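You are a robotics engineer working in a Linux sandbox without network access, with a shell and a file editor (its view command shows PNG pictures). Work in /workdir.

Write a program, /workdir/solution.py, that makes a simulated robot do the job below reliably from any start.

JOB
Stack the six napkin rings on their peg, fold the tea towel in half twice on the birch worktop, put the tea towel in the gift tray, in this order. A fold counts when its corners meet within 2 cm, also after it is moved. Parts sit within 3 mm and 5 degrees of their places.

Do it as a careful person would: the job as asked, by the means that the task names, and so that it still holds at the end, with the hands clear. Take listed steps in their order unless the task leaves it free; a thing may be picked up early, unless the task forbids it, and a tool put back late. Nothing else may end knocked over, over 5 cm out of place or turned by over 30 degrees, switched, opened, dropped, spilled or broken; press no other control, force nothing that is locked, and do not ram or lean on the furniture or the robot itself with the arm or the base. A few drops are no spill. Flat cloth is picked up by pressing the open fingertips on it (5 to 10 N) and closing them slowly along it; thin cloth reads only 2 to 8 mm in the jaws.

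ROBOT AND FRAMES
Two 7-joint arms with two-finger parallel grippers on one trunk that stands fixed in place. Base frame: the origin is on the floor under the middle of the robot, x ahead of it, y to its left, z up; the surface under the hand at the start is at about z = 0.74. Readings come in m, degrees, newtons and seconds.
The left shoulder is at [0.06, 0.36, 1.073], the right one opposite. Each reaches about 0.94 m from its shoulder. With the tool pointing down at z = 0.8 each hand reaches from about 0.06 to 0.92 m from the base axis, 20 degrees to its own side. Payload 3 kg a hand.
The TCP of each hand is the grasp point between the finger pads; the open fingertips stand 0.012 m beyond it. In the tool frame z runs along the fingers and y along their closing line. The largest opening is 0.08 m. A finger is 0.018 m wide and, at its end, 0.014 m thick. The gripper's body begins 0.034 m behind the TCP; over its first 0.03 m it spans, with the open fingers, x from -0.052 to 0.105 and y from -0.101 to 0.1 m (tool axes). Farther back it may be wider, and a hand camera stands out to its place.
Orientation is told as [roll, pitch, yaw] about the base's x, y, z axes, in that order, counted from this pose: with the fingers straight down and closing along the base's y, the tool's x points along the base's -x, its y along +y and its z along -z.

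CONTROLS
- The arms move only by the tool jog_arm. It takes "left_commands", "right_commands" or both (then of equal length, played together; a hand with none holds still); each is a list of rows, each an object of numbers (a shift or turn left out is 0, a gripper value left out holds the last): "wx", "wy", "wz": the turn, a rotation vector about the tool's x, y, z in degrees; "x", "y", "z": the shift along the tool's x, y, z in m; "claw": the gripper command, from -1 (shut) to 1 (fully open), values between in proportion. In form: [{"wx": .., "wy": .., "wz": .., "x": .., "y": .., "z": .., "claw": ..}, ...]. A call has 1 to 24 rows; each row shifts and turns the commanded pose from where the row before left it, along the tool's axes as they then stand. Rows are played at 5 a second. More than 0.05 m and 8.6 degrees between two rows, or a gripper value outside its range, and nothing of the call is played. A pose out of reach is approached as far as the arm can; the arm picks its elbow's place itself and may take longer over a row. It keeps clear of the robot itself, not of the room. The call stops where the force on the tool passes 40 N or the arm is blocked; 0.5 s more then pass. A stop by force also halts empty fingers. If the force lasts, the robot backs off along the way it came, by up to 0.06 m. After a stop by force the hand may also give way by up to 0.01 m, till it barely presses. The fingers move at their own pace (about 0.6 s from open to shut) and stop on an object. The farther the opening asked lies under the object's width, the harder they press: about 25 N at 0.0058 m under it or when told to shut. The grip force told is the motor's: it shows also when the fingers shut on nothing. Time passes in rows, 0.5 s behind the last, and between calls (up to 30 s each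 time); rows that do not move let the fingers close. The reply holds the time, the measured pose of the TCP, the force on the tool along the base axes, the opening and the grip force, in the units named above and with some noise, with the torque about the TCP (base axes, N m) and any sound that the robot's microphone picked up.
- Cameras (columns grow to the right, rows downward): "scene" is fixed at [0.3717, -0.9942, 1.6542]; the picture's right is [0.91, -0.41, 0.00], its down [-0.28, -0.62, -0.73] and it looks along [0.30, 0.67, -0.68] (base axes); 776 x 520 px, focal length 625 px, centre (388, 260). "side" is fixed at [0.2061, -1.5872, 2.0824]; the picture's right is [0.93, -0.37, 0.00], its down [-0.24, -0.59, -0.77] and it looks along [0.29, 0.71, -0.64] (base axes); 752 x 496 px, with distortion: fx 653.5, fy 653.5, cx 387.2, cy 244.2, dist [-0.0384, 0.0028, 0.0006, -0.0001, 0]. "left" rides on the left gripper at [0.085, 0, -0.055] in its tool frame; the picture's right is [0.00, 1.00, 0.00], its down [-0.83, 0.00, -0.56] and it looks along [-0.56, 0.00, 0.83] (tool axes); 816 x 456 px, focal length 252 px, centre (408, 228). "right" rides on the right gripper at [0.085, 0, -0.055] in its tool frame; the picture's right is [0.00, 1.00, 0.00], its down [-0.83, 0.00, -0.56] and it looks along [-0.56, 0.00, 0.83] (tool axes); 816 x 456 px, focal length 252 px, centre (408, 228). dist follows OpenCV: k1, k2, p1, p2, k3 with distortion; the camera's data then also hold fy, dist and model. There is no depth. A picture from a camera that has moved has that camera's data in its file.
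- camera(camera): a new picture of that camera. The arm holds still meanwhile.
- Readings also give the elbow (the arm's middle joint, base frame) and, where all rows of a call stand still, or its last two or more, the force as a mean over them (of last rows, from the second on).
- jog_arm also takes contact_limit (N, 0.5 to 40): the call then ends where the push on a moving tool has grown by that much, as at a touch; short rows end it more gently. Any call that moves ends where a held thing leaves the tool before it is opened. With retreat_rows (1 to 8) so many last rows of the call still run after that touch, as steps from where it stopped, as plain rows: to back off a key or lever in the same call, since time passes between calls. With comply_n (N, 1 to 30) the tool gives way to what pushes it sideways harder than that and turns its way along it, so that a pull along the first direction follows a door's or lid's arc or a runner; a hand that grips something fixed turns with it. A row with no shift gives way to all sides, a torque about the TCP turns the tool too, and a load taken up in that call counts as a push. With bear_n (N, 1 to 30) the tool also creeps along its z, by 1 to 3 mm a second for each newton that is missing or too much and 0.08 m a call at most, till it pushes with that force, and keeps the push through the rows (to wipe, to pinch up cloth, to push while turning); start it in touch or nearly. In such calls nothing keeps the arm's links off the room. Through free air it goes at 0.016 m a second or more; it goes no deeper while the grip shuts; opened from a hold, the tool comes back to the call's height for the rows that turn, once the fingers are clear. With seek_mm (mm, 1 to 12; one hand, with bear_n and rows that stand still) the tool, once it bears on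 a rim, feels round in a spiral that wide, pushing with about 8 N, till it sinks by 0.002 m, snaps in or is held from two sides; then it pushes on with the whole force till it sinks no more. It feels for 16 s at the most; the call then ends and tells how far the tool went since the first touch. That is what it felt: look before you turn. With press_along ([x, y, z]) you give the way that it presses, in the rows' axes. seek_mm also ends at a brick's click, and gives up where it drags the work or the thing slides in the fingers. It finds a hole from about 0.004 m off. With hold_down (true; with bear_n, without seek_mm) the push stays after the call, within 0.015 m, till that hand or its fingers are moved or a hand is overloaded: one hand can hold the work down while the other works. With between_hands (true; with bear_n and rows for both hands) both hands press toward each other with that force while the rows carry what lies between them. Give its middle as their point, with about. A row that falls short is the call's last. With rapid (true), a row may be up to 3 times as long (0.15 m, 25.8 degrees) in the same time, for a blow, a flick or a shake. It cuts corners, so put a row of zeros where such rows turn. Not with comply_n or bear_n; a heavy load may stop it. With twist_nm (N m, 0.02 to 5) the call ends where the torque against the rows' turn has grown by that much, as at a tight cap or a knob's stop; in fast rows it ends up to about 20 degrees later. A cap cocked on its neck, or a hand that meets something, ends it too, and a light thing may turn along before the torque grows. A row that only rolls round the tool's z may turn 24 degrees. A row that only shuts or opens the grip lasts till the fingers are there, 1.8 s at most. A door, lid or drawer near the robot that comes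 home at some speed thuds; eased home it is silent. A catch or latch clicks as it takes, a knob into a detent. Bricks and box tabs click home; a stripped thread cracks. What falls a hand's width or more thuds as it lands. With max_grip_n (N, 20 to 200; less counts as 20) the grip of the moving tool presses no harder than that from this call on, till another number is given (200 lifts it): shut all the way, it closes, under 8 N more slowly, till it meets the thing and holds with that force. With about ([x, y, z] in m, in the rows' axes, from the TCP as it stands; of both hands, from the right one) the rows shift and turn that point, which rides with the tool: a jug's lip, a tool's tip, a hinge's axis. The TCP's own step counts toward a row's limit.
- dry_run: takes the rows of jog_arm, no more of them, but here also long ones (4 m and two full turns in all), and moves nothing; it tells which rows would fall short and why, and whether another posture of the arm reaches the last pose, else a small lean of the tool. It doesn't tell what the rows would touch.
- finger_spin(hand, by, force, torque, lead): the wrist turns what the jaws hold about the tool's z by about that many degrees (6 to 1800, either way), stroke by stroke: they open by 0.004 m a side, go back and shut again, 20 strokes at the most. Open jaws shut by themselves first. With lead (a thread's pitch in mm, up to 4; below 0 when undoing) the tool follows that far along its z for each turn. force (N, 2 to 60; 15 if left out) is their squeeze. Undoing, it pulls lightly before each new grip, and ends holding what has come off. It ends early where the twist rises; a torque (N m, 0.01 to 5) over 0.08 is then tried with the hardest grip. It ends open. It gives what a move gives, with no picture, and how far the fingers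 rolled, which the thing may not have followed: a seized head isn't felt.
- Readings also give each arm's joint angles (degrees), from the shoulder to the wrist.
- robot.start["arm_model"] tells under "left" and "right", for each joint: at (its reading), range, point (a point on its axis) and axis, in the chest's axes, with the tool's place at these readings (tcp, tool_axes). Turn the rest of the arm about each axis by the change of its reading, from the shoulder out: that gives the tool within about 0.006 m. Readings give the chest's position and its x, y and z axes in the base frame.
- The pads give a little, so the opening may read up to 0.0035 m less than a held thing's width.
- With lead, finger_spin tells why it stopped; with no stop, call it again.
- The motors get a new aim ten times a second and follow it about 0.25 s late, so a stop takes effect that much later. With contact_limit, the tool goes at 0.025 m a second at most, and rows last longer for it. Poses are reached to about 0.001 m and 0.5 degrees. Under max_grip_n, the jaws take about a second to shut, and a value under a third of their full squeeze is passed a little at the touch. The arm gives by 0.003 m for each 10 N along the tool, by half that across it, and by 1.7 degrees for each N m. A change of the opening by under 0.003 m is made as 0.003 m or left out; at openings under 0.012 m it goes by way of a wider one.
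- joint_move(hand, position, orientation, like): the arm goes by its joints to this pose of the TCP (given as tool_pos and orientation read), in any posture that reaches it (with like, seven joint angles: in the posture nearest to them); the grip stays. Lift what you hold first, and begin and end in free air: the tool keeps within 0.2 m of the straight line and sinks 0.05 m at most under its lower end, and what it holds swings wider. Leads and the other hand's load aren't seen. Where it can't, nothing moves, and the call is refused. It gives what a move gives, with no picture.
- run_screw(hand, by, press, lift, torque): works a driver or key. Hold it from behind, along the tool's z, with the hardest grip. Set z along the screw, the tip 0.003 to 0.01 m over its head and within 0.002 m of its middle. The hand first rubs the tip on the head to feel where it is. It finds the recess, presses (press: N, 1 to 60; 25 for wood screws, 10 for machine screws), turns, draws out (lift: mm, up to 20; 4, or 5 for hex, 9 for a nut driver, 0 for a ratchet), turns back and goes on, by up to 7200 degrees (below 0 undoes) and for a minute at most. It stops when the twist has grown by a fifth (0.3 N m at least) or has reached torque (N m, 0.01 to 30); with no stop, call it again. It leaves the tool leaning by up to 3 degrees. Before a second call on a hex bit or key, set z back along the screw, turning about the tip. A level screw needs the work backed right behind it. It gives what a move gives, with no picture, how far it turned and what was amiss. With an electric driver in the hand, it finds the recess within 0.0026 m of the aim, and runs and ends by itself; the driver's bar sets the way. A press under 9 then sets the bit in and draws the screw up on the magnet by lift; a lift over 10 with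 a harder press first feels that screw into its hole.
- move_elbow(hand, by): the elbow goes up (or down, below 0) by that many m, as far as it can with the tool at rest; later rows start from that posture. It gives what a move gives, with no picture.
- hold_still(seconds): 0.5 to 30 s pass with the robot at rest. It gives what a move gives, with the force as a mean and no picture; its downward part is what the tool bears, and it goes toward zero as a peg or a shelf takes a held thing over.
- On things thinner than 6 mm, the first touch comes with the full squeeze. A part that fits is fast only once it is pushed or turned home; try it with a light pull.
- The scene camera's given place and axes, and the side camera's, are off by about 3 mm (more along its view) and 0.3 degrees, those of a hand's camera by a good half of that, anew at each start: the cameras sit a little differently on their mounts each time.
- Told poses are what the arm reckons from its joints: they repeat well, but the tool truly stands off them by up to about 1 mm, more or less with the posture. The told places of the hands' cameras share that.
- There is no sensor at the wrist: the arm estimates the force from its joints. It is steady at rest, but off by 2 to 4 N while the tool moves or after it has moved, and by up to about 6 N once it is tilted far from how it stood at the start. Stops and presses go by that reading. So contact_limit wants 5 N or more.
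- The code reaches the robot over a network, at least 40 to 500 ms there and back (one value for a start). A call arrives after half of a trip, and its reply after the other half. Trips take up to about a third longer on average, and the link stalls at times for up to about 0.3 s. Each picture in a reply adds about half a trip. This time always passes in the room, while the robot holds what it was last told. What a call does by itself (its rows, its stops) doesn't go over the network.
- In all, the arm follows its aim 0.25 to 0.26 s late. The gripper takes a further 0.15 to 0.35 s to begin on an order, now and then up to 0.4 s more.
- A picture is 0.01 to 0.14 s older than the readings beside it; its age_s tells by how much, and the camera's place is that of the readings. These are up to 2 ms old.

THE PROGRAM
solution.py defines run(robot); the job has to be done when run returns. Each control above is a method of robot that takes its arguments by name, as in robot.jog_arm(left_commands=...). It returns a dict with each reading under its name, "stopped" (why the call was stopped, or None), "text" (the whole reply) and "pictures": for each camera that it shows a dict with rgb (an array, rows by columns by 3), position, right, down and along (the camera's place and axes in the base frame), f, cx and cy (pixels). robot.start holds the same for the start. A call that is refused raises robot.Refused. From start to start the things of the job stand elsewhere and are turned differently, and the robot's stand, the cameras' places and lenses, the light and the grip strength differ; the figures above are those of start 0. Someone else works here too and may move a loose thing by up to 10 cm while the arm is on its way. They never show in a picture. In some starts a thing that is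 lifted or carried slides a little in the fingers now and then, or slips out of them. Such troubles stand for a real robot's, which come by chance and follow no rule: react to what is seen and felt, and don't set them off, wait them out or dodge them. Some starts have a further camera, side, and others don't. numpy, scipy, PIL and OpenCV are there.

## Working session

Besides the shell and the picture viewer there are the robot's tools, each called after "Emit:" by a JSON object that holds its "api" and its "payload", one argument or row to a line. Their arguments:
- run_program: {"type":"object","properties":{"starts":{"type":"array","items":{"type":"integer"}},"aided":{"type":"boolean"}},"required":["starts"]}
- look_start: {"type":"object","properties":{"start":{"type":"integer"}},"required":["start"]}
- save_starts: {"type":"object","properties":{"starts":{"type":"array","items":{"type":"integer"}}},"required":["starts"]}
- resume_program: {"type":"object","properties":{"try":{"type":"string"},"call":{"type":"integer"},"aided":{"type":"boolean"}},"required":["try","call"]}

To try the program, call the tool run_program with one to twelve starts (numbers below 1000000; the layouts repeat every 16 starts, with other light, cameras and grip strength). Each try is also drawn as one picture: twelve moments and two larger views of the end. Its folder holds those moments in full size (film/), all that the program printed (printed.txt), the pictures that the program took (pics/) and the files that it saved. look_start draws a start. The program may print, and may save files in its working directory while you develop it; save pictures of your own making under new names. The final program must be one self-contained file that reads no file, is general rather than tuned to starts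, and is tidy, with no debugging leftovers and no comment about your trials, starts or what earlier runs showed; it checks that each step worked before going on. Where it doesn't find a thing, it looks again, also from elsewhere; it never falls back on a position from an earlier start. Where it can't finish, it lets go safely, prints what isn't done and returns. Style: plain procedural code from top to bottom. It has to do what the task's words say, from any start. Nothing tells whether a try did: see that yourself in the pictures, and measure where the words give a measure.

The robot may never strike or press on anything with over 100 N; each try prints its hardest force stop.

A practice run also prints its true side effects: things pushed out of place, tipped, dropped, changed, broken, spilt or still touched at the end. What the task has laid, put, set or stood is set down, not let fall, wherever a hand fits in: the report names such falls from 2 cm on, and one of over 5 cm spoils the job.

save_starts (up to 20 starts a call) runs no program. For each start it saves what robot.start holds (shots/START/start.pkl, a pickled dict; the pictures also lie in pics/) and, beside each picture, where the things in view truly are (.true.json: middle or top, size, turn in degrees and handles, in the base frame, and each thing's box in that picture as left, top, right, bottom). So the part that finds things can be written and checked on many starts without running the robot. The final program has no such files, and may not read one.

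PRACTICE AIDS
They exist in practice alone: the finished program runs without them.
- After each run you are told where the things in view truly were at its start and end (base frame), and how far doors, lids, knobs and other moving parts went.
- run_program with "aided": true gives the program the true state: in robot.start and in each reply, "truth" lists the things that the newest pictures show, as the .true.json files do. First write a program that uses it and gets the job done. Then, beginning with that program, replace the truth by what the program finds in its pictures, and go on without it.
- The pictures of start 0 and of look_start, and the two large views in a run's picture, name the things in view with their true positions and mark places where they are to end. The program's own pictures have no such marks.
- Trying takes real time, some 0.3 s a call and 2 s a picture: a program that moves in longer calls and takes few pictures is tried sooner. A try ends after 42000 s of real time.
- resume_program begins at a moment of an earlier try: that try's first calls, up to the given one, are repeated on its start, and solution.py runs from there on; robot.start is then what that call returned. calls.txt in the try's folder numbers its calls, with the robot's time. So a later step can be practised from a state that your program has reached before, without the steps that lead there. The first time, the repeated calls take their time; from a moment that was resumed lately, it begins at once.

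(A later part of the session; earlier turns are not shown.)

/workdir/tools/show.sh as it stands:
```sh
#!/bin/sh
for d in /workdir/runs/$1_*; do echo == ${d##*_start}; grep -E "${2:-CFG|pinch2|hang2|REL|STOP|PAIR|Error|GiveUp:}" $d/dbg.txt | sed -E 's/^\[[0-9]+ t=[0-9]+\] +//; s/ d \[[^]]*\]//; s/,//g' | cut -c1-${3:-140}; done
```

Emit:
{"api": "run_program", "payload": {
  "starts": [938,954,970,986,1002,1018,1034,1050,1066,1082,1098,1114],
  "aided": true
}}

```text
start 938: the program ran to its end; ended at 209 s after 110 calls; force stops 0; side effects: none; picture: runs/041_start938/film.png
truly, at the start (base frame, m): napkin ring middle [0.302, 0.423, 0.758], turned 164.0 degrees; napkin ring middle [0.28, 0.531, 0.754], turned 173.0 degrees; napkin ring middle [0.397, 0.393, 0.758], turned -40.0 degrees; napkin ring middle [0.404, 0.497, 0.758], turned -60.0 degrees; napkin ring middle [0.469, 0.359, 0.754], turned -175.0 degrees; napkin ring middle [0.483, 0.531, 0.758], turned 170.0 degrees; tea towel middle [0.664, 0.173, 0.741], its own corners [[0.82, 0.418, 0.741], [0.484, 0.395, 0.752], [0.512, -0.063, 0.741], [0.845, -0.041, 0.747]], 100% lying open; birch worktop top [0.648, 0.09, 0.74], turned -90.0 degrees; gift tray top [0.5, -0.344, 0.744], turned -96.0 degrees; wooden peg middle [0.57, 0.455, 0.818], turned -90.0 degrees; ring board middle [0.453, 0.455, 0.744], turned -90.0 degrees
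truly, at the end (base frame, m): napkin ring middle [0.302, 0.423, 0.758], turned 164.0 degrees; napkin ring middle [0.28, 0.531, 0.754], turned 173.0 degrees; napkin ring middle [0.397, 0.393, 0.758], turned -40.0 degrees; napkin ring middle [0.404, 0.497, 0.758], turned -60.0 degrees; napkin ring middle [0.469, 0.359, 0.754], turned -174.0 degrees; napkin ring middle [0.483, 0.531, 0.758], turned 170.0 degrees; tea towel middle [0.496, -0.344, 0.748], its own corners [[0.622, -0.279, 0.745], [0.61, -0.289, 0.75], [0.609, -0.272, 0.748], [0.618, -0.273, 0.747]], 27% lying open; birch worktop top [0.648, 0.09, 0.74], turned -90.0 degrees; gift tray top [0.5, -0.344, 0.744], turned -96.0 degrees; gift tray middle [0.5, -0.344, 0.752], turned -96.0 degrees; wooden peg middle [0.57, 0.455, 0.818], turned -90.0 degrees; ink pot middle [0.703, -0.665, 0.75], turned -90.0 degrees; ring board middle [0.453, 0.455, 0.744], turned -90.0 degrees; pink box inner wall middle [0.628, -0.767, 0.741], turned to 0.0 degrees (shut 90.0, open 0.0); pink box wall top middle [0.628, -0.793, 0.741], turned to -0.0 degrees (shut 90.0, open 0.0); pink box right front ear middle [0.519, -0.816, 0.741], turned to -0.0 degrees (shut 90.0, open 0.0)
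truly, parts that move: pink box inner wall turns from 90 (shut) to 0 (open) degrees: 0 at the start, 0 to 0 on the way, 0 at the end; pink box wall top turns from 90 (shut) to 0 (open) degrees: -0 at the start, -0 to -0 on the way, -0 at the end; pink box right front ear turns from 90 (shut) to 0 (open) degrees: -0 at the start, -0 to -0 on the way, -0 at the end

start 954: the program ran to its end; ended at 240 s after 110 calls; force stops 0; side effects: none; picture: runs/041_start954/film.png
truly, at the start (base frame, m): napkin ring middle [0.302, 0.423, 0.758], turned 164.0 degrees; napkin ring middle [0.28, 0.531, 0.754], turned 173.0 degrees; napkin ring middle [0.397, 0.393, 0.758], turned -40.0 degrees; napkin ring middle [0.404, 0.497, 0.758], turned -60.0 degrees; napkin ring middle [0.469, 0.359, 0.754], turned -175.0 degrees; napkin ring middle [0.483, 0.531, 0.758], turned 170.0 degrees; tea towel middle [0.664, 0.173, 0.741], its own corners [[0.82, 0.418, 0.741], [0.484, 0.395, 0.752], [0.512, -0.063, 0.741], [0.845, -0.041, 0.747]], 100% lying open; birch worktop top [0.648, 0.09, 0.74], turned -90.0 degrees; gift tray top [0.5, -0.344, 0.744], turned -96.0 degrees; wooden peg middle [0.57, 0.455, 0.818], turned -90.0 degrees; ring board middle [0.453, 0.455, 0.744], turned -90.0 degrees
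truly, at the end (base frame, m): napkin ring middle [0.302, 0.423, 0.758], turned 164.0 degrees; napkin ring middle [0.28, 0.531, 0.754], turned 173.0 degrees; napkin ring middle [0.397, 0.393, 0.758], turned -40.0 degrees; napkin ring middle [0.404, 0.497, 0.758], turned -60.0 degrees; napkin ring middle [0.469, 0.359, 0.754], turned -174.0 degrees; napkin ring middle [0.483, 0.531, 0.758], turned 170.0 degrees; tea towel middle [0.48, -0.339, 0.748], its own corners [[0.581, -0.25, 0.745], [0.584, -0.259, 0.75], [0.587, -0.246, 0.748], [0.575, -0.248, 0.747]], 27% lying open; birch worktop top [0.648, 0.09, 0.74], turned -90.0 degrees; gift tray top [0.5, -0.344, 0.744], turned -96.0 degrees; gift tray middle [0.5, -0.344, 0.752], turned -96.0 degrees; wooden peg middle [0.57, 0.455, 0.818], turned -90.0 degrees; ink pot middle [0.703, -0.665, 0.75], turned -90.0 degrees; ring board middle [0.453, 0.455, 0.744], turned -90.0 degrees; pink box inner wall middle [0.628, -0.767, 0.741], turned to 0.0 degrees (shut 90.0, open 0.0); pink box right front ear middle [0.519, -0.816, 0.741], turned to -0.0 degrees (shut 90.0, open 0.0); pink box wall top middle [0.628, -0.793, 0.741], turned to -0.0 degrees (shut 90.0, open 0.0)
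truly, parts that move: pink box inner wall turns from 90 (shut) to 0 (open) degrees: 0 at the start, 0 to 0 on the way, 0 at the end; pink box right front ear turns from 90 (shut) to 0 (open) degrees: -0 at the start, -0 to -0 on the way, -0 at the end; pink box wall top turns from 90 (shut) to 0 (open) degrees: -0 at the start, -0 to -0 on the way, -0 at the end

start 970: the program ran to its end; ended at 221 s after 110 calls; force stops 0; side effects: none; picture: runs/041_start970/film.png
truly, at the start (base frame, m): napkin ring middle [0.302, 0.423, 0.758], turned 164.0 degrees; napkin ring middle [0.28, 0.53, 0.754], turned 173.0 degrees; napkin ring middle [0.397, 0.393, 0.758], turned -40.0 degrees; napkin ring middle [0.404, 0.497, 0.758], turned -60.0 degrees; napkin ring middle [0.469, 0.359, 0.754], turned -175.0 degrees; napkin ring middle [0.483, 0.531, 0.758], turned 170.0 degrees; tea towel middle [0.664, 0.173, 0.741], its own corners [[0.82, 0.418, 0.741], [0.485, 0.395, 0.752], [0.512, -0.063, 0.741], [0.845, -0.042, 0.747]], 100% lying open; birch worktop top [0.648, 0.09, 0.74], turned -90.0 degrees; gift tray top [0.5, -0.345, 0.744], turned -96.0 degrees; wooden peg middle [0.57, 0.455, 0.818], turned -90.0 degrees; ring board middle [0.453, 0.455, 0.744], turned -90.0 degrees; card leaflet middle [0.942, 0.09, 0.873], turned -90.0 degrees
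truly, at the end (base frame, m): napkin ring middle [0.302, 0.423, 0.758], turned 164.0 degrees; napkin ring middle [0.28, 0.53, 0.754], turned 173.0 degrees; napkin ring middle [0.397, 0.393, 0.758], turned -40.0 degrees; napkin ring middle [0.404, 0.497, 0.758], turned -60.0 degrees; napkin ring middle [0.469, 0.359, 0.754], turned -174.0 degrees; napkin ring middle [0.483, 0.531, 0.758], turned 170.0 degrees; tea towel middle [0.501, -0.343, 0.751], its own corners [[0.623, -0.281, 0.745], [0.611, -0.294, 0.75], [0.62, -0.284, 0.748], [0.623, -0.281, 0.747]], 26% lying open; birch worktop top [0.648, 0.09, 0.74], turned -90.0 degrees; gift tray top [0.5, -0.345, 0.744], turned -96.0 degrees; gift tray middle [0.5, -0.345, 0.752], turned -96.0 degrees; wooden peg middle [0.57, 0.455, 0.818], turned -90.0 degrees; ink pot middle [0.703, -0.665, 0.75], turned -90.0 degrees; ring board middle [0.453, 0.455, 0.744], turned -90.0 degrees; pink box inner wall middle [0.628, -0.768, 0.741], turned to 0.0 degrees (shut 90.0, open 0.0); pink box wall top middle [0.628, -0.793, 0.741], turned to -0.0 degrees (shut 90.0, open 0.0); pink box right front ear middle [0.519, -0.817, 0.741], turned to -0.0 degrees (shut 90.0, open 0.0)
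truly, parts that move: pink box inner wall turns from 90 (shut) to 0 (open) degrees: 0 at the start, 0 to 0 on the way, 0 at the end; pink box wall top turns from 90 (shut) to 0 (open) degrees: -0 at the start, -0 to -0 on the way, -0 at the end; pink box right front ear turns from 90 (shut) to 0 (open) degrees: -0 at the start, -0 to -0 on the way, -0 at the end

start 986: the program ran to its end; ended at 196 s after 107 calls; force stops 3, the hardest at 47 N; side effects: fair towel is still touched; picture: runs/041_start986/film.png
truly, at the start (base frame, m): napkin ring middle [0.302, 0.423, 0.758], turned 164.0 degrees; napkin ring middle [0.28, 0.53, 0.754], turned 173.0 degrees; napkin ring middle [0.397, 0.393, 0.758], turned -40.0 degrees; napkin ring middle [0.404, 0.497, 0.758], turned -60.0 degrees; napkin ring middle [0.469, 0.359, 0.754], turned -175.0 degrees; napkin ring middle [0.483, 0.531, 0.758], turned 170.0 degrees; tea towel middle [0.664, 0.173, 0.741], its own corners [[0.82, 0.418, 0.741], [0.485, 0.395, 0.752], [0.512, -0.063, 0.741], [0.845, -0.042, 0.747]], 100% lying open; birch worktop top [0.648, 0.09, 0.74], turned -90.0 degrees; gift tray top [0.5, -0.345, 0.744], turned -96.0 degrees; wooden peg middle [0.57, 0.455, 0.818], turned -90.0 degrees; ring board middle [0.453, 0.455, 0.744], turned -90.0 degrees; card leaflet middle [0.942, 0.09, 0.873], turned -90.0 degrees
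truly, at the end (base frame, m): napkin ring middle [0.302, 0.423, 0.758], turned 164.0 degrees; napkin ring middle [0.28, 0.53, 0.754], turned 173.0 degrees; napkin ring middle [0.397, 0.393, 0.758], turned -40.0 degrees; napkin ring middle [0.404, 0.497, 0.758], turned -60.0 degrees; napkin ring middle [0.469, 0.359, 0.754], turned -174.0 degrees; napkin ring middle [0.483, 0.531, 0.758], turned 170.0 degrees; tea towel middle [0.499, -0.344, 0.753], its own corners [[0.619, -0.283, 0.741], [0.613, -0.289, 0.746], [0.614, -0.272, 0.745], [0.62, -0.273, 0.743]], 25% lying open; birch worktop top [0.648, 0.09, 0.74], turned -90.0 degrees; gift tray top [0.484, -0.518, 0.744], turned -95.0 degrees; gift tray middle [0.484, -0.518, 0.752], turned -95.0 degrees; wooden peg middle [0.57, 0.455, 0.818], turned -90.0 degrees; ink pot middle [0.703, -0.665, 0.75], turned -90.0 degrees; ring board middle [0.453, 0.455, 0.744], turned -90.0 degrees; pink box inner wall middle [0.628, -0.768, 0.741], turned to 0.0 degrees (shut 90.0, open 0.0); pink box wall top middle [0.628, -0.793, 0.741], turned to -0.0 degrees (shut 90.0, open 0.0); pink box right front ear middle [0.519, -0.817, 0.741], turned to -0.0 degrees (shut 90.0, open 0.0)
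truly, parts that move: pink box inner wall turns from 90 (shut) to 0 (open) degrees: 0 at the start, 0 to 0 on the way, 0 at the end; pink box wall top turns from 90 (shut) to 0 (open) degrees: -0 at the start, -0 to -0 on the way, -0 at the end; pink box right front ear turns from 90 (shut) to 0 (open) degrees: -0 at the start, -0 to -0 on the way, -0 at the end

start 1002: the program ran to its end; ended at 202 s after 109 calls; force stops 0; side effects: none; picture: runs/041_start1002/film.png
truly, at the start (base frame, m): napkin ring middle [0.302, 0.423, 0.758], turned 164.0 degrees; napkin ring middle [0.28, 0.53, 0.754], turned 173.0 degrees; napkin ring middle [0.397, 0.393, 0.758], turned -40.0 degrees; napkin ring middle [0.404, 0.497, 0.758], turned -60.0 degrees; napkin ring middle [0.469, 0.359, 0.754], turned -175.0 degrees; napkin ring middle [0.483, 0.531, 0.758], turned 170.0 degrees; tea towel middle [0.664, 0.173, 0.741], its own corners [[0.82, 0.418, 0.741], [0.485, 0.395, 0.752], [0.512, -0.063, 0.741], [0.845, -0.042, 0.747]], 100% lying open; birch worktop top [0.648, 0.09, 0.74], turned -90.0 degrees; gift tray top [0.5, -0.345, 0.744], turned -96.0 degrees; ring board middle [0.453, 0.455, 0.744], turned -90.0 degrees; wooden peg middle [0.57, 0.455, 0.818], turned -90.0 degrees; card leaflet middle [0.942, 0.09, 0.873], turned -90.0 degrees
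truly, at the end (base frame, m): napkin ring middle [0.302, 0.423, 0.758], turned 164.0 degrees; napkin ring middle [0.28, 0.53, 0.754], turned 173.0 degrees; napkin ring middle [0.397, 0.393, 0.758], turned -40.0 degrees; napkin ring middle [0.404, 0.497, 0.758], turned -60.0 degrees; napkin ring middle [0.469, 0.359, 0.754], turned -174.0 degrees; napkin ring middle [0.483, 0.531, 0.758], turned 170.0 degrees; tea towel middle [0.505, -0.337, 0.748], its own corners [[0.614, -0.281, 0.745], [0.636, -0.301, 0.747], [0.644, -0.287, 0.745], [0.618, -0.274, 0.746]], 28% lying open; birch worktop top [0.648, 0.09, 0.74], turned -90.0 degrees; gift tray top [0.499, -0.352, 0.744], turned -96.0 degrees; gift tray middle [0.499, -0.352, 0.752], turned -96.0 degrees; wooden peg middle [0.57, 0.455, 0.818], turned -90.0 degrees; ink pot middle [0.703, -0.665, 0.75], turned -90.0 degrees; ring board middle [0.453, 0.455, 0.744], turned -90.0 degrees; pink box inner wall middle [0.628, -0.768, 0.741], turned to 0.0 degrees (shut 90.0, open 0.0); pink box wall top middle [0.628, -0.793, 0.741], turned to -0.0 degrees (shut 90.0, open 0.0); pink box right front ear middle [0.519, -0.817, 0.741], turned to -0.0 degrees (shut 90.0, open 0.0)
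truly, parts that move: pink box inner wall turns from 90 (shut) to 0 (open) degrees: 0 at the start, 0 to 0 on the way, 0 at the end; pink box wall top turns from 90 (shut) to 0 (open) degrees: -0 at the start, -0 to -0 on the way, -0 at the end; pink box right front ear turns from 90 (shut) to 0 (open) degrees: -0 at the start, -0 to -0 on the way, -0 at the end

start 1018: the program ran to its end; ended at 210 s after 113 calls; force stops 0; side effects: none; picture: runs/041_start1018/film.png
truly, at the start (base frame, m): napkin ring middle [0.302, 0.423, 0.758], turned 164.0 degrees; napkin ring middle [0.28, 0.53, 0.754], turned 173.0 degrees; napkin ring middle [0.397, 0.393, 0.758], turned -40.0 degrees; napkin ring middle [0.404, 0.497, 0.758], turned -60.0 degrees; napkin ring middle [0.469, 0.359, 0.754], turned -175.0 degrees; napkin ring middle [0.483, 0.531, 0.758], turned 170.0 degrees; tea towel middle [0.664, 0.173, 0.741], its own corners [[0.82, 0.418, 0.741], [0.485, 0.395, 0.752], [0.512, -0.063, 0.741], [0.845, -0.042, 0.747]], 100% lying open; birch worktop top [0.648, 0.09, 0.74], turned -90.0 degrees; gift tray top [0.5, -0.345, 0.744], turned -96.0 degrees; wooden peg middle [0.57, 0.455, 0.818], turned -90.0 degrees; ring board middle [0.453, 0.455, 0.744], turned -90.0 degrees; card leaflet middle [0.942, 0.09, 0.873], turned -90.0 degrees
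truly, at the end (base frame, m): napkin ring middle [0.302, 0.423, 0.758], turned 164.0 degrees; napkin ring middle [0.28, 0.53, 0.754], turned 173.0 degrees; napkin ring middle [0.397, 0.393, 0.758], turned -40.0 degrees; napkin ring middle [0.404, 0.497, 0.758], turned -60.0 degrees; napkin ring middle [0.469, 0.359, 0.754], turned -174.0 degrees; napkin ring middle [0.483, 0.531, 0.758], turned 170.0 degrees; tea towel middle [0.471, -0.338, 0.749], its own corners [[0.569, -0.25, 0.745], [0.575, -0.257, 0.749], [0.576, -0.242, 0.746], [0.562, -0.241, 0.746]], 26% lying open; birch worktop top [0.648, 0.09, 0.74], turned -90.0 degrees; gift tray top [0.5, -0.345, 0.744], turned -96.0 degrees; gift tray middle [0.5, -0.345, 0.752], turned -96.0 degrees; wooden peg middle [0.57, 0.455, 0.818], turned -90.0 degrees; ink pot middle [0.703, -0.665, 0.75], turned -90.0 degrees; ring board middle [0.453, 0.455, 0.744], turned -90.0 degrees; pink box inner wall middle [0.628, -0.768, 0.741], turned to 0.0 degrees (shut 90.0, open 0.0); pink box right front ear middle [0.519, -0.817, 0.741], turned to -0.0 degrees (shut 90.0, open 0.0); pink box wall top middle [0.628, -0.793, 0.741], turned to -0.0 degrees (shut 90.0, open 0.0)
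truly, parts that move: pink box inner wall turns from 90 (shut) to 0 (open) degrees: 0 at the start, 0 to 0 on the way, 0 at the end; pink box right front ear turns from 90 (shut) to 0 (open) degrees: -0 at the start, -0 to -0 on the way, -0 at the end; pink box wall top turns from 90 (shut) to 0 (open) degrees: -0 at the start, -0 to -0 on the way, -0 at the end

start 1034: the program ran to its end; ended at 208 s after 111 calls; force stops 0; side effects: none; picture: runs/041_start1034/film.png
truly, at the start (base frame, m): napkin ring middle [0.302, 0.423, 0.758], turned 164.0 degrees; napkin ring middle [0.28, 0.53, 0.754], turned 173.0 degrees; napkin ring middle [0.397, 0.393, 0.758], turned -40.0 degrees; napkin ring middle [0.404, 0.497, 0.758], turned -60.0 degrees; napkin ring middle [0.469, 0.359, 0.754], turned -175.0 degrees; napkin ring middle [0.483, 0.531, 0.758], turned 170.0 degrees; tea towel middle [0.664, 0.173, 0.741], its own corners [[0.82, 0.418, 0.741], [0.485, 0.395, 0.752], [0.512, -0.063, 0.741], [0.845, -0.042, 0.747]], 100% lying open; birch worktop top [0.648, 0.09, 0.74], turned -90.0 degrees; gift tray top [0.5, -0.345, 0.744], turned -96.0 degrees; wooden peg middle [0.57, 0.455, 0.818], turned -90.0 degrees; ring board middle [0.453, 0.455, 0.744], turned -90.0 degrees
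truly, at the end (base frame, m): napkin ring middle [0.302, 0.423, 0.758], turned 164.0 degrees; napkin ring middle [0.28, 0.53, 0.754], turned 173.0 degrees; napkin ring middle [0.397, 0.393, 0.758], turned -40.0 degrees; napkin ring middle [0.404, 0.497, 0.758], turned -60.0 degrees; napkin ring middle [0.469, 0.359, 0.754], turned -174.0 degrees; napkin ring middle [0.483, 0.531, 0.758], turned 170.0 degrees; tea towel middle [0.494, -0.341, 0.748], its own corners [[0.618, -0.279, 0.745], [0.597, -0.286, 0.75], [0.604, -0.26, 0.748], [0.614, -0.261, 0.747]], 27% lying open; birch worktop top [0.648, 0.09, 0.74], turned -90.0 degrees; gift tray top [0.5, -0.345, 0.744], turned -96.0 degrees; gift tray middle [0.5, -0.345, 0.752], turned -96.0 degrees; wooden peg middle [0.57, 0.455, 0.818], turned -90.0 degrees; ink pot middle [0.703, -0.665, 0.75], turned -90.0 degrees; ring board middle [0.453, 0.455, 0.744], turned -90.0 degrees; pink box inner wall middle [0.628, -0.768, 0.741], turned to 0.0 degrees (shut 90.0, open 0.0); pink box wall top middle [0.628, -0.793, 0.741], turned to -0.0 degrees (shut 90.0, open 0.0); pink box right front ear middle [0.519, -0.817, 0.741], turned to -0.0 degrees (shut 90.0, open 0.0)
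truly, parts that move: pink box inner wall turns from 90 (shut) to 0 (open) degrees: 0 at the start, 0 to 0 on the way, 0 at the end; pink box wall top turns from 90 (shut) to 0 (open) degrees: -0 at the start, -0 to -0 on the way, -0 at the end; pink box right front ear turns from 90 (shut) to 0 (open) degrees: -0 at the start, -0 to -0 on the way, -0 at the end

start 1050: the program ran to its end; ended at 217 s after 108 calls; force stops 1, the hardest at 48 N; side effects: gift tray is still touched; fair towel is still touched; picture: runs/041_start1050/film.png
truly, at the start (base frame, m): napkin ring middle [0.302, 0.423, 0.758], turned 164.0 degrees; napkin ring middle [0.28, 0.53, 0.754], turned 173.0 degrees; napkin ring middle [0.397, 0.393, 0.758], turned -40.0 degrees; napkin ring middle [0.404, 0.497, 0.758], turned -60.0 degrees; napkin ring middle [0.469, 0.359, 0.754], turned -175.0 degrees; napkin ring middle [0.483, 0.531, 0.758], turned 170.0 degrees; tea towel middle [0.664, 0.173, 0.741], its own corners [[0.82, 0.418, 0.741], [0.485, 0.395, 0.752], [0.512, -0.063, 0.741], [0.845, -0.042, 0.747]], 100% lying open; birch worktop top [0.648, 0.09, 0.74], turned -90.0 degrees; gift tray top [0.5, -0.345, 0.744], turned -96.0 degrees; wooden peg middle [0.57, 0.455, 0.818], turned -90.0 degrees; ring board middle [0.453, 0.455, 0.744], turned -90.0 degrees; card leaflet middle [0.942, 0.09, 0.873], turned -90.0 degrees
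truly, at the end (base frame, m): napkin ring middle [0.302, 0.423, 0.758], turned 164.0 degrees; napkin ring middle [0.28, 0.53, 0.754], turned 173.0 degrees; napkin ring middle [0.397, 0.393, 0.758], turned -40.0 degrees; napkin ring middle [0.404, 0.497, 0.758], turned -60.0 degrees; napkin ring middle [0.469, 0.359, 0.754], turned -174.0 degrees; napkin ring middle [0.483, 0.531, 0.758], turned 170.0 degrees; tea towel middle [0.489, -0.346, 0.749], its own corners [[0.597, -0.277, 0.741], [0.612, -0.293, 0.744], [0.613, -0.277, 0.741], [0.596, -0.268, 0.743]], 25% lying open; birch worktop top [0.648, 0.09, 0.74], turned -90.0 degrees; gift tray top [0.494, -0.54, 0.744], turned -90.0 degrees; gift tray middle [0.494, -0.54, 0.752], turned -90.0 degrees; wooden peg middle [0.57, 0.455, 0.818], turned -90.0 degrees; ink pot middle [0.703, -0.665, 0.75], turned -90.0 degrees; ring board middle [0.453, 0.455, 0.744], turned -90.0 degrees; pink box inner wall middle [0.628, -0.768, 0.741], turned to 0.0 degrees (shut 90.0, open 0.0); pink box wall top middle [0.628, -0.793, 0.741], turned to -0.0 degrees (shut 90.0, open 0.0); pink box right front ear middle [0.519, -0.817, 0.741], turned to -0.0 degrees (shut 90.0, open 0.0)
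truly, parts that move: pink box inner wall turns from 90 (shut) to 0 (open) degrees: 0 at the start, 0 to 0 on the way, 0 at the end; pink box wall top turns from 90 (shut) to 0 (open) degrees: -0 at the start, -0 to -0 on the way, -0 at the end; pink box right front ear turns from 90 (shut) to 0 (open) degrees: -0 at the start, -0 to -0 on the way, -0 at the end

start 1066: the program ran to its end; ended at 189 s after 105 calls; force stops 0; side effects: fair towel is still touched; picture: runs/041_start1066/film.png
truly, at the start (base frame, m): napkin ring middle [0.302, 0.423, 0.758], turned 164.0 degrees; napkin ring middle [0.28, 0.53, 0.754], turned 173.0 degrees; napkin ring middle [0.397, 0.393, 0.758], turned -40.0 degrees; napkin ring middle [0.404, 0.497, 0.758], turned -60.0 degrees; napkin ring middle [0.469, 0.359, 0.754], turned -175.0 degrees; napkin ring middle [0.483, 0.531, 0.758], turned 170.0 degrees; tea towel middle [0.664, 0.173, 0.741], its own corners [[0.82, 0.418, 0.741], [0.485, 0.395, 0.752], [0.512, -0.063, 0.741], [0.845, -0.042, 0.747]], 100% lying open; birch worktop top [0.648, 0.09, 0.74], turned -90.0 degrees; gift tray top [0.5, -0.345, 0.744], turned -96.0 degrees; ring board middle [0.453, 0.455, 0.744], turned -90.0 degrees; wooden peg middle [0.57, 0.455, 0.818], turned -90.0 degrees
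truly, at the end (base frame, m): napkin ring middle [0.302, 0.423, 0.758], turned 164.0 degrees; napkin ring middle [0.28, 0.53, 0.754], turned 173.0 degrees; napkin ring middle [0.397, 0.393, 0.758], turned -40.0 degrees; napkin ring middle [0.404, 0.497, 0.758], turned -60.0 degrees; napkin ring middle [0.469, 0.359, 0.754], turned -175.0 degrees; napkin ring middle [0.483, 0.531, 0.758], turned 170.0 degrees; tea towel middle [0.529, -0.069, 0.745], its own corners [[0.649, -0.009, 0.741], [0.643, -0.01, 0.746], [0.647, 0.001, 0.744], [0.652, 0.004, 0.743]], 27% lying open; birch worktop top [0.648, 0.09, 0.74], turned -90.0 degrees; gift tray top [0.5, -0.345, 0.744], turned -96.0 degrees; gift tray middle [0.5, -0.345, 0.752], turned -96.0 degrees; wooden peg middle [0.57, 0.455, 0.818], turned -90.0 degrees; ring board middle [0.453, 0.455, 0.744], turned -90.0 degrees

start 1082: the program ran to its end; ended at 228 s after 109 calls; force stops 0; side effects: none; picture: runs/041_start1082/film.png
truly, at the start (base frame, m): napkin ring middle [0.302, 0.423, 0.758], turned 164.0 degrees; napkin ring middle [0.28, 0.53, 0.754], turned 173.0 degrees; napkin ring middle [0.397, 0.393, 0.758], turned -40.0 degrees; napkin ring middle [0.404, 0.497, 0.758], turned -60.0 degrees; napkin ring middle [0.469, 0.359, 0.754], turned -175.0 degrees; napkin ring middle [0.483, 0.531, 0.758], turned 170.0 degrees; tea towel middle [0.664, 0.173, 0.741], its own corners [[0.82, 0.418, 0.741], [0.485, 0.395, 0.752], [0.512, -0.063, 0.741], [0.845, -0.042, 0.747]], 100% lying open; birch worktop top [0.648, 0.09, 0.74], turned -90.0 degrees; gift tray top [0.5, -0.345, 0.744], turned -96.0 degrees; wooden peg middle [0.57, 0.455, 0.818], turned -90.0 degrees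; ring board middle [0.453, 0.455, 0.744], turned -90.0 degrees
truly, at the end (base frame, m): napkin ring middle [0.302, 0.423, 0.758], turned 164.0 degrees; napkin ring middle [0.28, 0.53, 0.754], turned 173.0 degrees; napkin ring middle [0.397, 0.393, 0.758], turned -40.0 degrees; napkin ring middle [0.404, 0.497, 0.758], turned -60.0 degrees; napkin ring middle [0.469, 0.359, 0.754], turned -174.0 degrees; napkin ring middle [0.483, 0.531, 0.758], turned 170.0 degrees; tea towel middle [0.488, -0.34, 0.748], its own corners [[0.609, -0.262, 0.745], [0.598, -0.281, 0.75], [0.597, -0.268, 0.749], [0.605, -0.26, 0.748]], 27% lying open; birch worktop top [0.648, 0.09, 0.74], turned -90.0 degrees; gift tray top [0.5, -0.345, 0.744], turned -96.0 degrees; gift tray middle [0.5, -0.345, 0.752], turned -96.0 degrees; wooden peg middle [0.57, 0.455, 0.818], turned -90.0 degrees; ink pot middle [0.703, -0.665, 0.75], turned -90.0 degrees; ring board middle [0.453, 0.455, 0.744], turned -90.0 degrees; pink box inner wall middle [0.628, -0.768, 0.741], turned to 0.0 degrees (shut 90.0, open 0.0); pink box right front ear middle [0.519, -0.817, 0.741], turned to -0.0 degrees (shut 90.0, open 0.0); pink box wall top middle [0.628, -0.793, 0.741], turned to -0.0 degrees (shut 90.0, open 0.0)
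truly, parts that move: pink box inner wall turns from 90 (shut) to 0 (open) degrees: 0 at the start, 0 to 0 on the way, 0 at the end; pink box right front ear turns from 90 (shut) to 0 (open) degrees: -0 at the start, -0 to -0 on the way, -0 at the end; pink box wall top turns from 90 (shut) to 0 (open) degrees: -0 at the start, -0 to -0 on the way, -0 at the end

start 1098: the program ran to its end; ended at 218 s after 108 calls; force stops 0; side effects: none; picture: runs/041_start1098/film.png
truly, at the start (base frame, m): napkin ring middle [0.302, 0.423, 0.758], turned 164.0 degrees; napkin ring middle [0.28, 0.531, 0.754], turned 173.0 degrees; napkin ring middle [0.397, 0.393, 0.758], turned -40.0 degrees; napkin ring middle [0.404, 0.497, 0.758], turned -60.0 degrees; napkin ring middle [0.469, 0.359, 0.754], turned -175.0 degrees; napkin ring middle [0.483, 0.531, 0.758], turned 170.0 degrees; tea towel middle [0.664, 0.173, 0.741], its own corners [[0.82, 0.418, 0.741], [0.484, 0.395, 0.752], [0.512, -0.063, 0.741], [0.845, -0.041, 0.747]], 100% lying open; birch worktop top [0.648, 0.09, 0.74], turned -90.0 degrees; gift tray top [0.5, -0.344, 0.744], turned -96.0 degrees; ring board middle [0.453, 0.455, 0.744], turned -90.0 degrees; wooden peg middle [0.57, 0.455, 0.818], turned -90.0 degrees
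truly, at the end (base frame, m): napkin ring middle [0.302, 0.423, 0.758], turned 164.0 degrees; napkin ring middle [0.28, 0.531, 0.754], turned 173.0 degrees; napkin ring middle [0.397, 0.393, 0.758], turned -40.0 degrees; napkin ring middle [0.404, 0.497, 0.758], turned -60.0 degrees; napkin ring middle [0.469, 0.359, 0.754], turned -174.0 degrees; napkin ring middle [0.483, 0.531, 0.758], turned 170.0 degrees; tea towel middle [0.49, -0.351, 0.748], its own corners [[0.602, -0.282, 0.745], [0.614, -0.297, 0.749], [0.614, -0.283, 0.747], [0.601, -0.277, 0.746]], 28% lying open; birch worktop top [0.648, 0.09, 0.74], turned -90.0 degrees; gift tray top [0.5, -0.344, 0.744], turned -96.0 degrees; gift tray middle [0.5, -0.344, 0.752], turned -96.0 degrees; wooden peg middle [0.57, 0.455, 0.818], turned -90.0 degrees; ink pot middle [0.703, -0.665, 0.75], turned -90.0 degrees; ring board middle [0.453, 0.455, 0.744], turned -90.0 degrees; pink box inner wall middle [0.628, -0.767, 0.741], turned to 0.0 degrees (shut 90.0, open 0.0); pink box wall top middle [0.628, -0.793, 0.741], turned to -0.0 degrees (shut 90.0, open 0.0); pink box right front ear middle [0.519, -0.816, 0.741], turned to -0.0 degrees (shut 90.0, open 0.0)
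truly, parts that move: pink box inner wall turns from 90 (shut) to 0 (open) degrees: 0 at the start, 0 to 0 on the way, 0 at the end; pink box wall top turns from 90 (shut) to 0 (open) degrees: -0 at the start, -0 to -0 on the way, -0 at the end; pink box right front ear turns from 90 (shut) to 0 (open) degrees: -0 at the start, -0 to -0 on the way, -0 at the end

start 1114: the program ran to its end; ended at 208 s after 112 calls; force stops 0; side effects: none; picture: runs/041_start1114/film.png
truly, at the start (base frame, m): napkin ring middle [0.302, 0.423, 0.758], turned 164.0 degrees; napkin ring middle [0.28, 0.53, 0.754], turned 173.0 degrees; napkin ring middle [0.397, 0.393, 0.758], turned -40.0 degrees; napkin ring middle [0.404, 0.497, 0.758], turned -60.0 degrees; napkin ring middle [0.469, 0.359, 0.754], turned -175.0 degrees; napkin ring middle [0.483, 0.531, 0.758], turned 170.0 degrees; tea towel middle [0.664, 0.173, 0.741], its own corners [[0.82, 0.418, 0.741], [0.485, 0.395, 0.752], [0.512, -0.063, 0.741], [0.845, -0.042, 0.747]], 100% lying open; birch worktop top [0.648, 0.09, 0.74], turned -90.0 degrees; gift tray top [0.5, -0.345, 0.744], turned -96.0 degrees; wooden peg middle [0.57, 0.455, 0.818], turned -90.0 degrees; ring board middle [0.453, 0.455, 0.744], turned -90.0 degrees
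truly, at the end (base frame, m): napkin ring middle [0.302, 0.423, 0.758], turned 164.0 degrees; napkin ring middle [0.28, 0.53, 0.754], turned 173.0 degrees; napkin ring middle [0.397, 0.393, 0.758], turned -40.0 degrees; napkin ring middle [0.404, 0.497, 0.758], turned -60.0 degrees; napkin ring middle [0.469, 0.359, 0.754], turned -174.0 degrees; napkin ring middle [0.483, 0.531, 0.758], turned 170.0 degrees; tea towel middle [0.496, -0.346, 0.748], its own corners [[0.61, -0.274, 0.745], [0.62, -0.294, 0.749], [0.617, -0.278, 0.748], [0.608, -0.27, 0.747]], 27% lying open; birch worktop top [0.648, 0.09, 0.74], turned -90.0 degrees; gift tray top [0.498, -0.36, 0.744], turned -96.0 degrees; gift tray middle [0.498, -0.36, 0.752], turned -96.0 degrees; wooden peg middle [0.57, 0.455, 0.818], turned -90.0 degrees; ink pot middle [0.703, -0.665, 0.75], turned -90.0 degrees; ring board middle [0.453, 0.455, 0.744], turned -90.0 degrees; pink box inner wall middle [0.628, -0.768, 0.741], turned to 0.0 degrees (shut 90.0, open 0.0); pink box wall top middle [0.628, -0.793, 0.741], turned to -0.0 degrees (shut 90.0, open 0.0); pink box right front ear middle [0.519, -0.817, 0.741], turned to -0.0 degrees (shut 90.0, open 0.0)
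truly, parts that move: pink box inner wall turns from 90 (shut) to 0 (open) degrees: 0 at the start, 0 to 0 on the way, 0 at the end; pink box right front ear turns from 90 (shut) to 0 (open) degrees: -0 at the start, -0 to -0 on the way, -0 at the end; pink box wall top turns from 90 (shut) to 0 (open) degrees: -0 at the start, -0 to -0 on the way, -0 at the end
```

```bash
cd /workdir; tools/show.sh 041 "CFG2|CFG 0|MID|PAIR|pinch2|REL|W |STOP|GiveUp" 120
```

```text
== 1002
PAIR c0-c3 [2 -1] c1-c2 [3 -5]
CFG2 -0.005 0.009 0.03 0.022 0 0.0 0.08
MID [0.4 0.6 -0.5 -1.9 -3.0 -4.7] yl yr [-17.7 -198.7]
pinch2 across [140 -122 -127 140] along [8 23 29 11] z [3 3 1 1] w [7.2 5.9]
REL hang long [-16 8 8 0] side [-10 9 11 -12] max 33 top 198
REL free long [-5 -6 6 5] side [-13 13 15 -14] max 30 top 31
REL before long [-4 -6 5 6] side [-13 12 15 -14] max 30 top 32
CFG 0.03 0.045 9 0.0 0.0 0.0 0.06
W 6.0
REL gripped long [-3 -10 6 7] side [-13 12 15 -14] max 31 top 37
REL end long [3 -14 0 11] side [-14 10 16 -11] max 32 top 26
== 1018
PAIR c0-c3 [1 -1] c1-c2 [3 -5]
CFG2 -0.005 0.009 0.03 0.022 50 0.0 0.08
MID [-0.2 0.2 -0.9 -2.9 -4.0 -5.2] yl yr [-17.8 -199.1]
pinch2 across [138 -125 -128 140] along [10 22 27 13] z [3 3 1 1] w [6.8 6.1]
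REL hang long [-16 11 11 -5] side [-6 4 5 -3] max 31 top 196
REL free long [-9 -3 6 5] side [-7 8 7 -8] max 21 top 35
REL before long [-8 -4 5 6] side [-8 7 8 -7] max 20 top 34
CFG 0.03 0.045 9 -0.015 0.0 0.0 0.06
STOP jog_arm {'bear_n': 9} stopped in row 11 (right hand): the held thing left the tool; the commanded pose is now the m
W 2.7
REL gripped long [-5 -9 6 8] side [-6 5 8 -7] max 21 top 51
REL end long [-3 -9 6 6] side [-1 5 5 -9] max 21 top 37
== 1034
PAIR c0-c3 [2 -2] c1-c2 [4 -5]
CFG2 -0.005 -0.005 0.03 0.022 0 0.0 0.08
MID [-0.0 0.7 -0.5 -2.2 -1.9 -4.3] yl yr [-18.9 -196.7]
pinch2 across [137 -126 -129 138] along [24 14 19 24] z [3 3 1 1] w [7.4 7.4]
REL hang long [-8 6 5 -1] side [6 -4 -6 3] max 20 top 200
REL free long [-11 -3 7 7] side [8 -4 -7 2] max 24 top 21
REL before long [-11 -3 7 7] side [8 -4 -6 2] max 23 top 21
CFG 0.028 0.045 9 0.0 7 0.0 0.06
W 2.2
REL gripped long [-8 -14 11 11] side [10 -9 -4 4] max 28 top 32
REL end long [-6 -16 11 11] side [10 -10 -5 5] max 30 top 33
== 1050
PAIR c0-c3 [0 -2] c1-c2 [2 -5]
CFG2 -0.005 0.009 0.03 0.022 0 0.0 0.08
MID [0.6 0.5 -0.9 -2.2 -2.9 -4.8] yl yr [-18.9 -197.8]
pinch2 across [138 -124 -127 140] along [10 24 28 11] z [3 3 1 1] w [6.9 3.3]
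REL hang long [-14 9 9 -4] side [-8 8 9 -10] max 31 top 198
REL free long [-5 -6 5 5] side [-9 11 10 -12] max 26 top 23
REL before long [-4 -7 4 6] side [-10 11 10 -11] max 25 top 22
CFG 0.03 0.045 9 0.0 0.0 20 0.05
W 6.9
REL gripped long [-3 -10 6 7] side [-10 10 10 -11] max 28 top 33
STOP jog_arm {} stopped in row 1 (right hand): the force on the tool passed its limit at 48 N (the readings are from aft
GiveUp: the towel cannot be carried to its place (None)
== 1066
PAIR c0-c3 [1 -1] c1-c2 [3 -5]
CFG2 -0.005 -0.005 0.03 0.022 -50 0.0 0.08
MID [0.4 0.8 -0.1 -1.6 -3.2 -4.3] yl yr [-17.3 -197.4]
pinch2 across [137 -126 -130 138] along [25 13 17 26] z [3 3 1 1] w [7.6 12.0]
REL hang long [-15 10 8 -4] side [1 -3 -1 3] max 27 top 195
REL free long [-6 -6 4 8] side [2 -3 -2 2] max 15 top 29
REL before long [-6 -6 4 8] side [2 -4 -1 4] max 16 top 30
CFG 0.03 0.045 9 0.0 0.0 0.0 0.06
W 0.0
REL gripped long [-5 -7 4 8] side [2 -4 -1 4] max 17 top 30
== 1082
PAIR c0-c3 [1 -1] c1-c2 [2 -5]
CFG2 -0.005 -0.005 0.03 0.022 0 0.0 0.08
MID [0.1 0.5 -0.4 -2.4 -3.9 -4.1] yl yr [-18.2 -198.7]
pinch2 across [138 -125 -128 140] along [23 11 16 23] z [3 3 1 1] w [7.2 6.8]
REL hang long [-10 4 3 1] side [5 -5 -5 4] max 20 top 196
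REL free long [-4 -5 5 6] side [7 -5 -6 4] max 15 top 27
REL before long [-4 -5 5 5] side [6 -4 -5 3] max 14 top 27
CFG 0.03 0.045 9 -0.015 0.0 0.0 0.06
W 4.4
REL gripped long [-3 -7 5 6] side [7 -5 -5 4] max 16 top 31
REL end long [6 -14 -1 8] side [6 -3 -5 2] max 23 top 31
== 1098
PAIR c0-c3 [1 -2] c1-c2 [2 -4]
CFG2 -0.005 0.009 0.03 0.022 0 0.0 0.08
MID [0.5 0.6 -0.4 -2.8 -4.2 -5.8] yl yr [-18.1 -198.5]
pinch2 across [135 -128 -132 137] along [13 23 25 13] z [3 3 1 1] w [6.5 5.0]
REL hang long [-10 7 6 -2] side [-6 7 6 -7] max 26 top 196
REL free long [-5 -6 4 5] side [-7 9 7 -9] max 21 top 25
REL before long [-4 -6 4 5] side [-8 9 8 -9] max 21 top 24
CFG 0.028 0.045 9 0.0 7 0.0 0.06
W 9.0
REL gripped long [-3 -9 4 7] side [-7 8 7 -8] max 23 top 25
REL end long [2 -12 2 7] side [-6 7 6 -8] max 24 top 27
== 1114
PAIR c0-c3 [1 -1] c1-c2 [2 -4]
CFG2 -0.005 0.009 0.03 0.022 50 0.0 0.08
MID [-0.4 0.4 -1.0 -2.5 -4.8 -5.0] yl yr [-18.6 -198.5]
pinch2 across [137 -126 -127 139] along [11 23 28 11] z [3 3 1 1] w [7.6 7.2]
REL hang long [-12 8 9 -4] side [-3 4 5 -6] max 25 top 197
REL free long [-5 -6 5 5] side [-5 7 6 -8] max 19 top 22
REL before long [-6 -5 6 5] side [-5 7 6 -8] max 19 top 23
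CFG 0.03 0.045 9 0.0 0.0 20 0.05
W 3.4
REL gripped long [-2 -10 5 7] side [-5 8 5 -9] max 24 top 25
REL end long [5 -14 1 8] side [-4 8 3 -7] max 27 top 27
== 938
PAIR c0-c3 [1 -1] c1-c2 [2 -4]
CFG2 -0.005 -0.005 0.03 0.022 0 0.0 0.08
MID [0.5 -0.2 -1.2 -2.8 -4.4 -6.1] yl yr [-18.5 -198.7]
pinch2 across [134 -127 -132 137] along [24 10 14 24] z [3 3 1 1] w [6.9 5.1]
REL hang long [-10 5 5 -1] side [7 -5 -5 3] max 22 top 195
REL free long [-7 -5 6 5] side [7 -5 -5 3] max 18 top 24
REL before long [-7 -5 6 5] side [7 -5 -5 3] max 18 top 24
CFG 0.03 0.045 9 0.0 0.0 0.0 0.06
W 6.6
REL gripped long [-6 -6 7 6] side [7 -5 -5 3] max 17 top 25
REL end long [0 -11 6 6] side [7 -4 -6 3] max 18 top 26
== 954
PAIR c0-c3 [1 -2] c1-c2 [2 -5]
CFG2 -0.005 0.009 0.03 0.022 0 0.0 0.08
MID [-0.0 -0.2 -1.2 -2.2 -4.3 -4.7] yl yr [-18.6 -197.5]
pinch2 across [140 -122 -126 142] along [13 24 27 14] z [3 3 1 1] w [7.0 8.9]
REL hang long [-13 8 8 -4] side [-1 2 4 -4] max 24 top 200
REL free long [-7 -4 5 4] side [-3 5 6 -7] max 15 top 25
REL before long [-6 -4 6 4] side [-4 5 6 -8] max 16 top 26
CFG 0.03 0.045 9 -0.015 0.0 0.0 0.06
W 4.9
REL gripped long [-5 -6 6 5] side [-4 4 6 -7] max 16 top 39
REL end long [1 -8 5 2] side [-1 3 5 -7] max 15 top 27
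== 970
PAIR c0-c3 [1 -1] c1-c2 [2 -5]
CFG2 -0.005 -0.005 0.03 0.022 -50 0.0 0.08
MID [0.4 1.2 0.3 -1.2 -2.6 -4.2] yl yr [-17.7 -198.4]
pinch2 across [136 -126 -129 137] along [23 11 16 24] z [3 3 1 1] w [6.6 4.2]
REL hang long [-16 14 13 -9] side [2 -4 -2 4] max 32 top 195
REL free long [-2 -6 3 6] side [2 -3 1 1] max 13 top 32
REL before long [-2 -6 3 6] side [3 -4 0 2] max 14 top 32
CFG 0.028 0.045 9 0.0 7 0.0 0.06
W 3.3
REL gripped long [-1 -8 3 6] side [3 -6 1 2] max 16 top 32
REL end long [4 -10 1 4] side [3 -7 1 3] max 18 top 27
== 986
PAIR c0-c3 [2 -2] c1-c2 [3 -5]
CFG2 -0.005 -0.005 0.03 0.022 0 0.0 0.08
MID [-0.4 -0.0 -1.1 -2.7 -4.8 -6.0] yl yr [-17.1 -198.0]
pinch2 across [136 -126 -131 137] along [23 10 14 25] z [3 3 1 1] w [6.1 5.1]
REL hang long [-10 4 2 4] side [5 -5 -3 3] max 19 top 197
REL free long [-6 -4 5 5] side [3 -4 -3 3] max 13 top 24
REL before long [-6 -4 5 5] side [3 -4 -2 3] max 13 top 24
CFG 0.03 0.045 9 0.0 0.0 20 0.05
W 9.4
REL gripped long [-5 -5 5 5] side [3 -3 -3 3] max 12 top 25
STOP jog_arm {} stopped in row 9 (right hand): the force on the tool passed its limit at 46 N (the readings are from aft
STOP jog_arm {} stopped in row 2 (right hand): the force on the tool passed its limit at 47 N (the readings are from aft
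STOP jog_arm {} stopped in row 2 (right hand): the force on the tool passed its limit at 47 N (the readings are from aft
GiveUp: the towel cannot be carried to its place (stopped in row 2 (right hand): the force on the tool passed its limit 
```

```bash
cd /workdir; grep -l "] T " runs/*/dbg.txt; for f in $(grep -l "] T " runs/*/dbg.txt); do echo == $f; grep -E "\] T |REL" $f | sed -E 's/^\[[0-9]+ t=[0-9]+\] +//; s/,//g' | cut -c1-110; done; for s in 938 970 1066 986 1082; do grep -E "REL (free|before)" runs/041_start$s/dbg.txt | cut -c1-30; done; tail -22 runs/041_start970/calls.txt | cut -c1-100
```

```text
runs/029_start842/dbg.txt
runs/029_start846/dbg.txt
runs/029_start858/dbg.txt
runs/029_start862/dbg.txt
runs/029_start874/dbg.txt
runs/029_start890/dbg.txt
runs/029_start894/dbg.txt
runs/029_start906/dbg.txt
runs/029_start922/dbg.txt
runs/029_start926/dbg.txt
== runs/029_start842/dbg.txt
REL free long [54 37 40 -130] side [3 -4 2 -1] max 184 top 38
T 1 0.058 0.08 0.0 w 4.3
REL gripped long [52 36 38 -127] side [7 1 6 -14] max 180 top 36
REL moved long [68 15 20 -104] side [-35 32 45 -43] max 172 top 33
REL end long [70 16 19 -104] side [-35 32 45 -43] max 174 top 39
== runs/029_start846/dbg.txt
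REL free long [31 70 76 -176] side [30 25 16 -70] max 265 top 42
T 1 0.05 0.08 0.0 w 3.6
REL gripped long [31 66 73 -169] side [33 25 17 -74] max 259 top 51
REL moved long [56 37 53 -146] side [-12 53 52 -94] max 247 top 52
REL end long [58 39 54 -151] side [-10 53 53 -97] max 254 top 49
== runs/029_start858/dbg.txt
REL free long [84 47 64 -195] side [14 38 33 -85] max 296 top 32
T 1 0.058 0.08 0.0 w 7.4
REL gripped long [80 49 66 -194] side [12 35 29 -75] max 287 top 50
REL moved long [74 51 68 -192] side [7 28 20 -56] max 273 top 54
REL end long [86 49 66 -202] side [7 31 22 -60] max 295 top 38
== runs/029_start862/dbg.txt
REL free long [40 46 50 -137] side [1 0 3 -5] max 187 top 37
T 1 0.05 0.08 0.0 w 7.0
REL gripped long [41 47 50 -138] side [0 -1 3 -3] max 188 top 51
REL moved long [41 47 49 -138] side [-2 -4 2 4] max 187 top 52
REL end long [41 48 50 -139] side [-1 -5 2 3] max 189 top 42
== runs/029_start874/dbg.txt
REL free long [60 49 50 -158] side [29 27 32 -88] max 248 top 30
T 1 0.058 0.08 0.0 w 6.1
REL gripped long [59 46 48 -153] side [27 27 34 -87] max 240 top 48
REL moved long [59 43 45 -147] side [26 27 39 -92] max 238 top 49
REL end long [61 44 44 -149] side [27 28 40 -95] max 243 top 29
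== runs/029_start890/dbg.txt
REL free long [79 49 53 -182] side [22 25 28 -77] max 279 top 37
T 1 0.058 0.08 0.0 w 7.6
REL gripped long [74 44 46 -164] side [35 33 36 -104] max 275 top 55
REL moved long [72 43 45 -160] side [31 31 41 -103] max 269 top 53
REL end long [73 43 45 -161] side [34 32 43 -109] max 274 top 44
== runs/029_start894/dbg.txt
REL free long [57 41 48 -147] side [41 48 43 -133] max 269 top 39
T 1 0.05 0.08 0.0 w 8.6
REL gripped long [64 50 55 -169] side [27 37 30 -94] max 262 top 51
REL moved long [67 51 55 -173] side [21 33 25 -79] max 261 top 54
REL end long [72 51 55 -177] side [20 34 27 -81] max 269 top 38
== runs/029_start906/dbg.txt
REL free long [-7 -3 7 5] side [5 -7 -4 5] max 16 top 37
T 1 0.058 0.08 0.0 w 7.2
REL gripped long [-7 -5 6 6] side [6 -10 -3 7] max 20 top 44
REL moved long [-7 -3 6 4] side [11 -15 -5 8] max 27 top 40
REL end long [-8 0 5 2] side [10 -15 -4 9] max 26 top 33
== runs/029_start922/dbg.txt
REL free long [-6 -4 6 4] side [4 -5 -2 4] max 14 top 32
T 1 0.058 0.08 0.0 w 7.7
REL gripped long [-5 -7 6 5] side [5 -9 -1 5] max 19 top 44
REL moved long [-5 -6 5 5] side [6 -10 -1 6] max 20 top 42
REL end long [-5 -5 5 5] side [5 -9 -1 6] max 18 top 38
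== runs/029_start926/dbg.txt
REL free long [-3 -5 2 8] side [3 8 -4 -8] max 21 top 25
T 1 0.05 0.08 0.0 w 7.7
REL gripped long [-3 -5 1 7] side [3 9 -3 -8] max 21 top 42
REL moved long [-5 -2 3 4] side [7 5 -7 -5] max 16 top 45
REL end long [-6 -1 3 4] side [7 6 -7 -5] max 17 top 36
[76 t=143] REL free long [-7, 
[98 t=179] REL before long [-7
[78 t=156] REL free long [-2, 
[98 t=193] REL before long [-2
[78 t=142] REL free long [-6, 
[98 t=175] REL before long [-6
[76 t=138] REL free long [-6, 
[96 t=172] REL before long [-6
[77 t=156] REL free long [-4, 
[97 t=194] REL before long [-4
89 177.6 s jog_arm
90 179.6 s jog_arm
91 183.1 s jog_arm
92 184.5 s jog_arm
93 186.0 s jog_arm
94 189.3 s jog_arm
95 189.6 s camera
96 193.0 s jog_arm
97 193.3 s camera
98 194.4 s camera
99 197.8 s jog_arm
100 198.1 s camera
101 199.8 s jog_arm
102 201.9 s jog_arm
103 203.9 s jog_arm
104 208.4 s jog_arm
105 208.7 s camera
106 214.5 s jog_arm
107 217.4 s jog_arm
108 219.0 s jog_arm
109 220.4 s jog_arm
110 220.8 s camera
```

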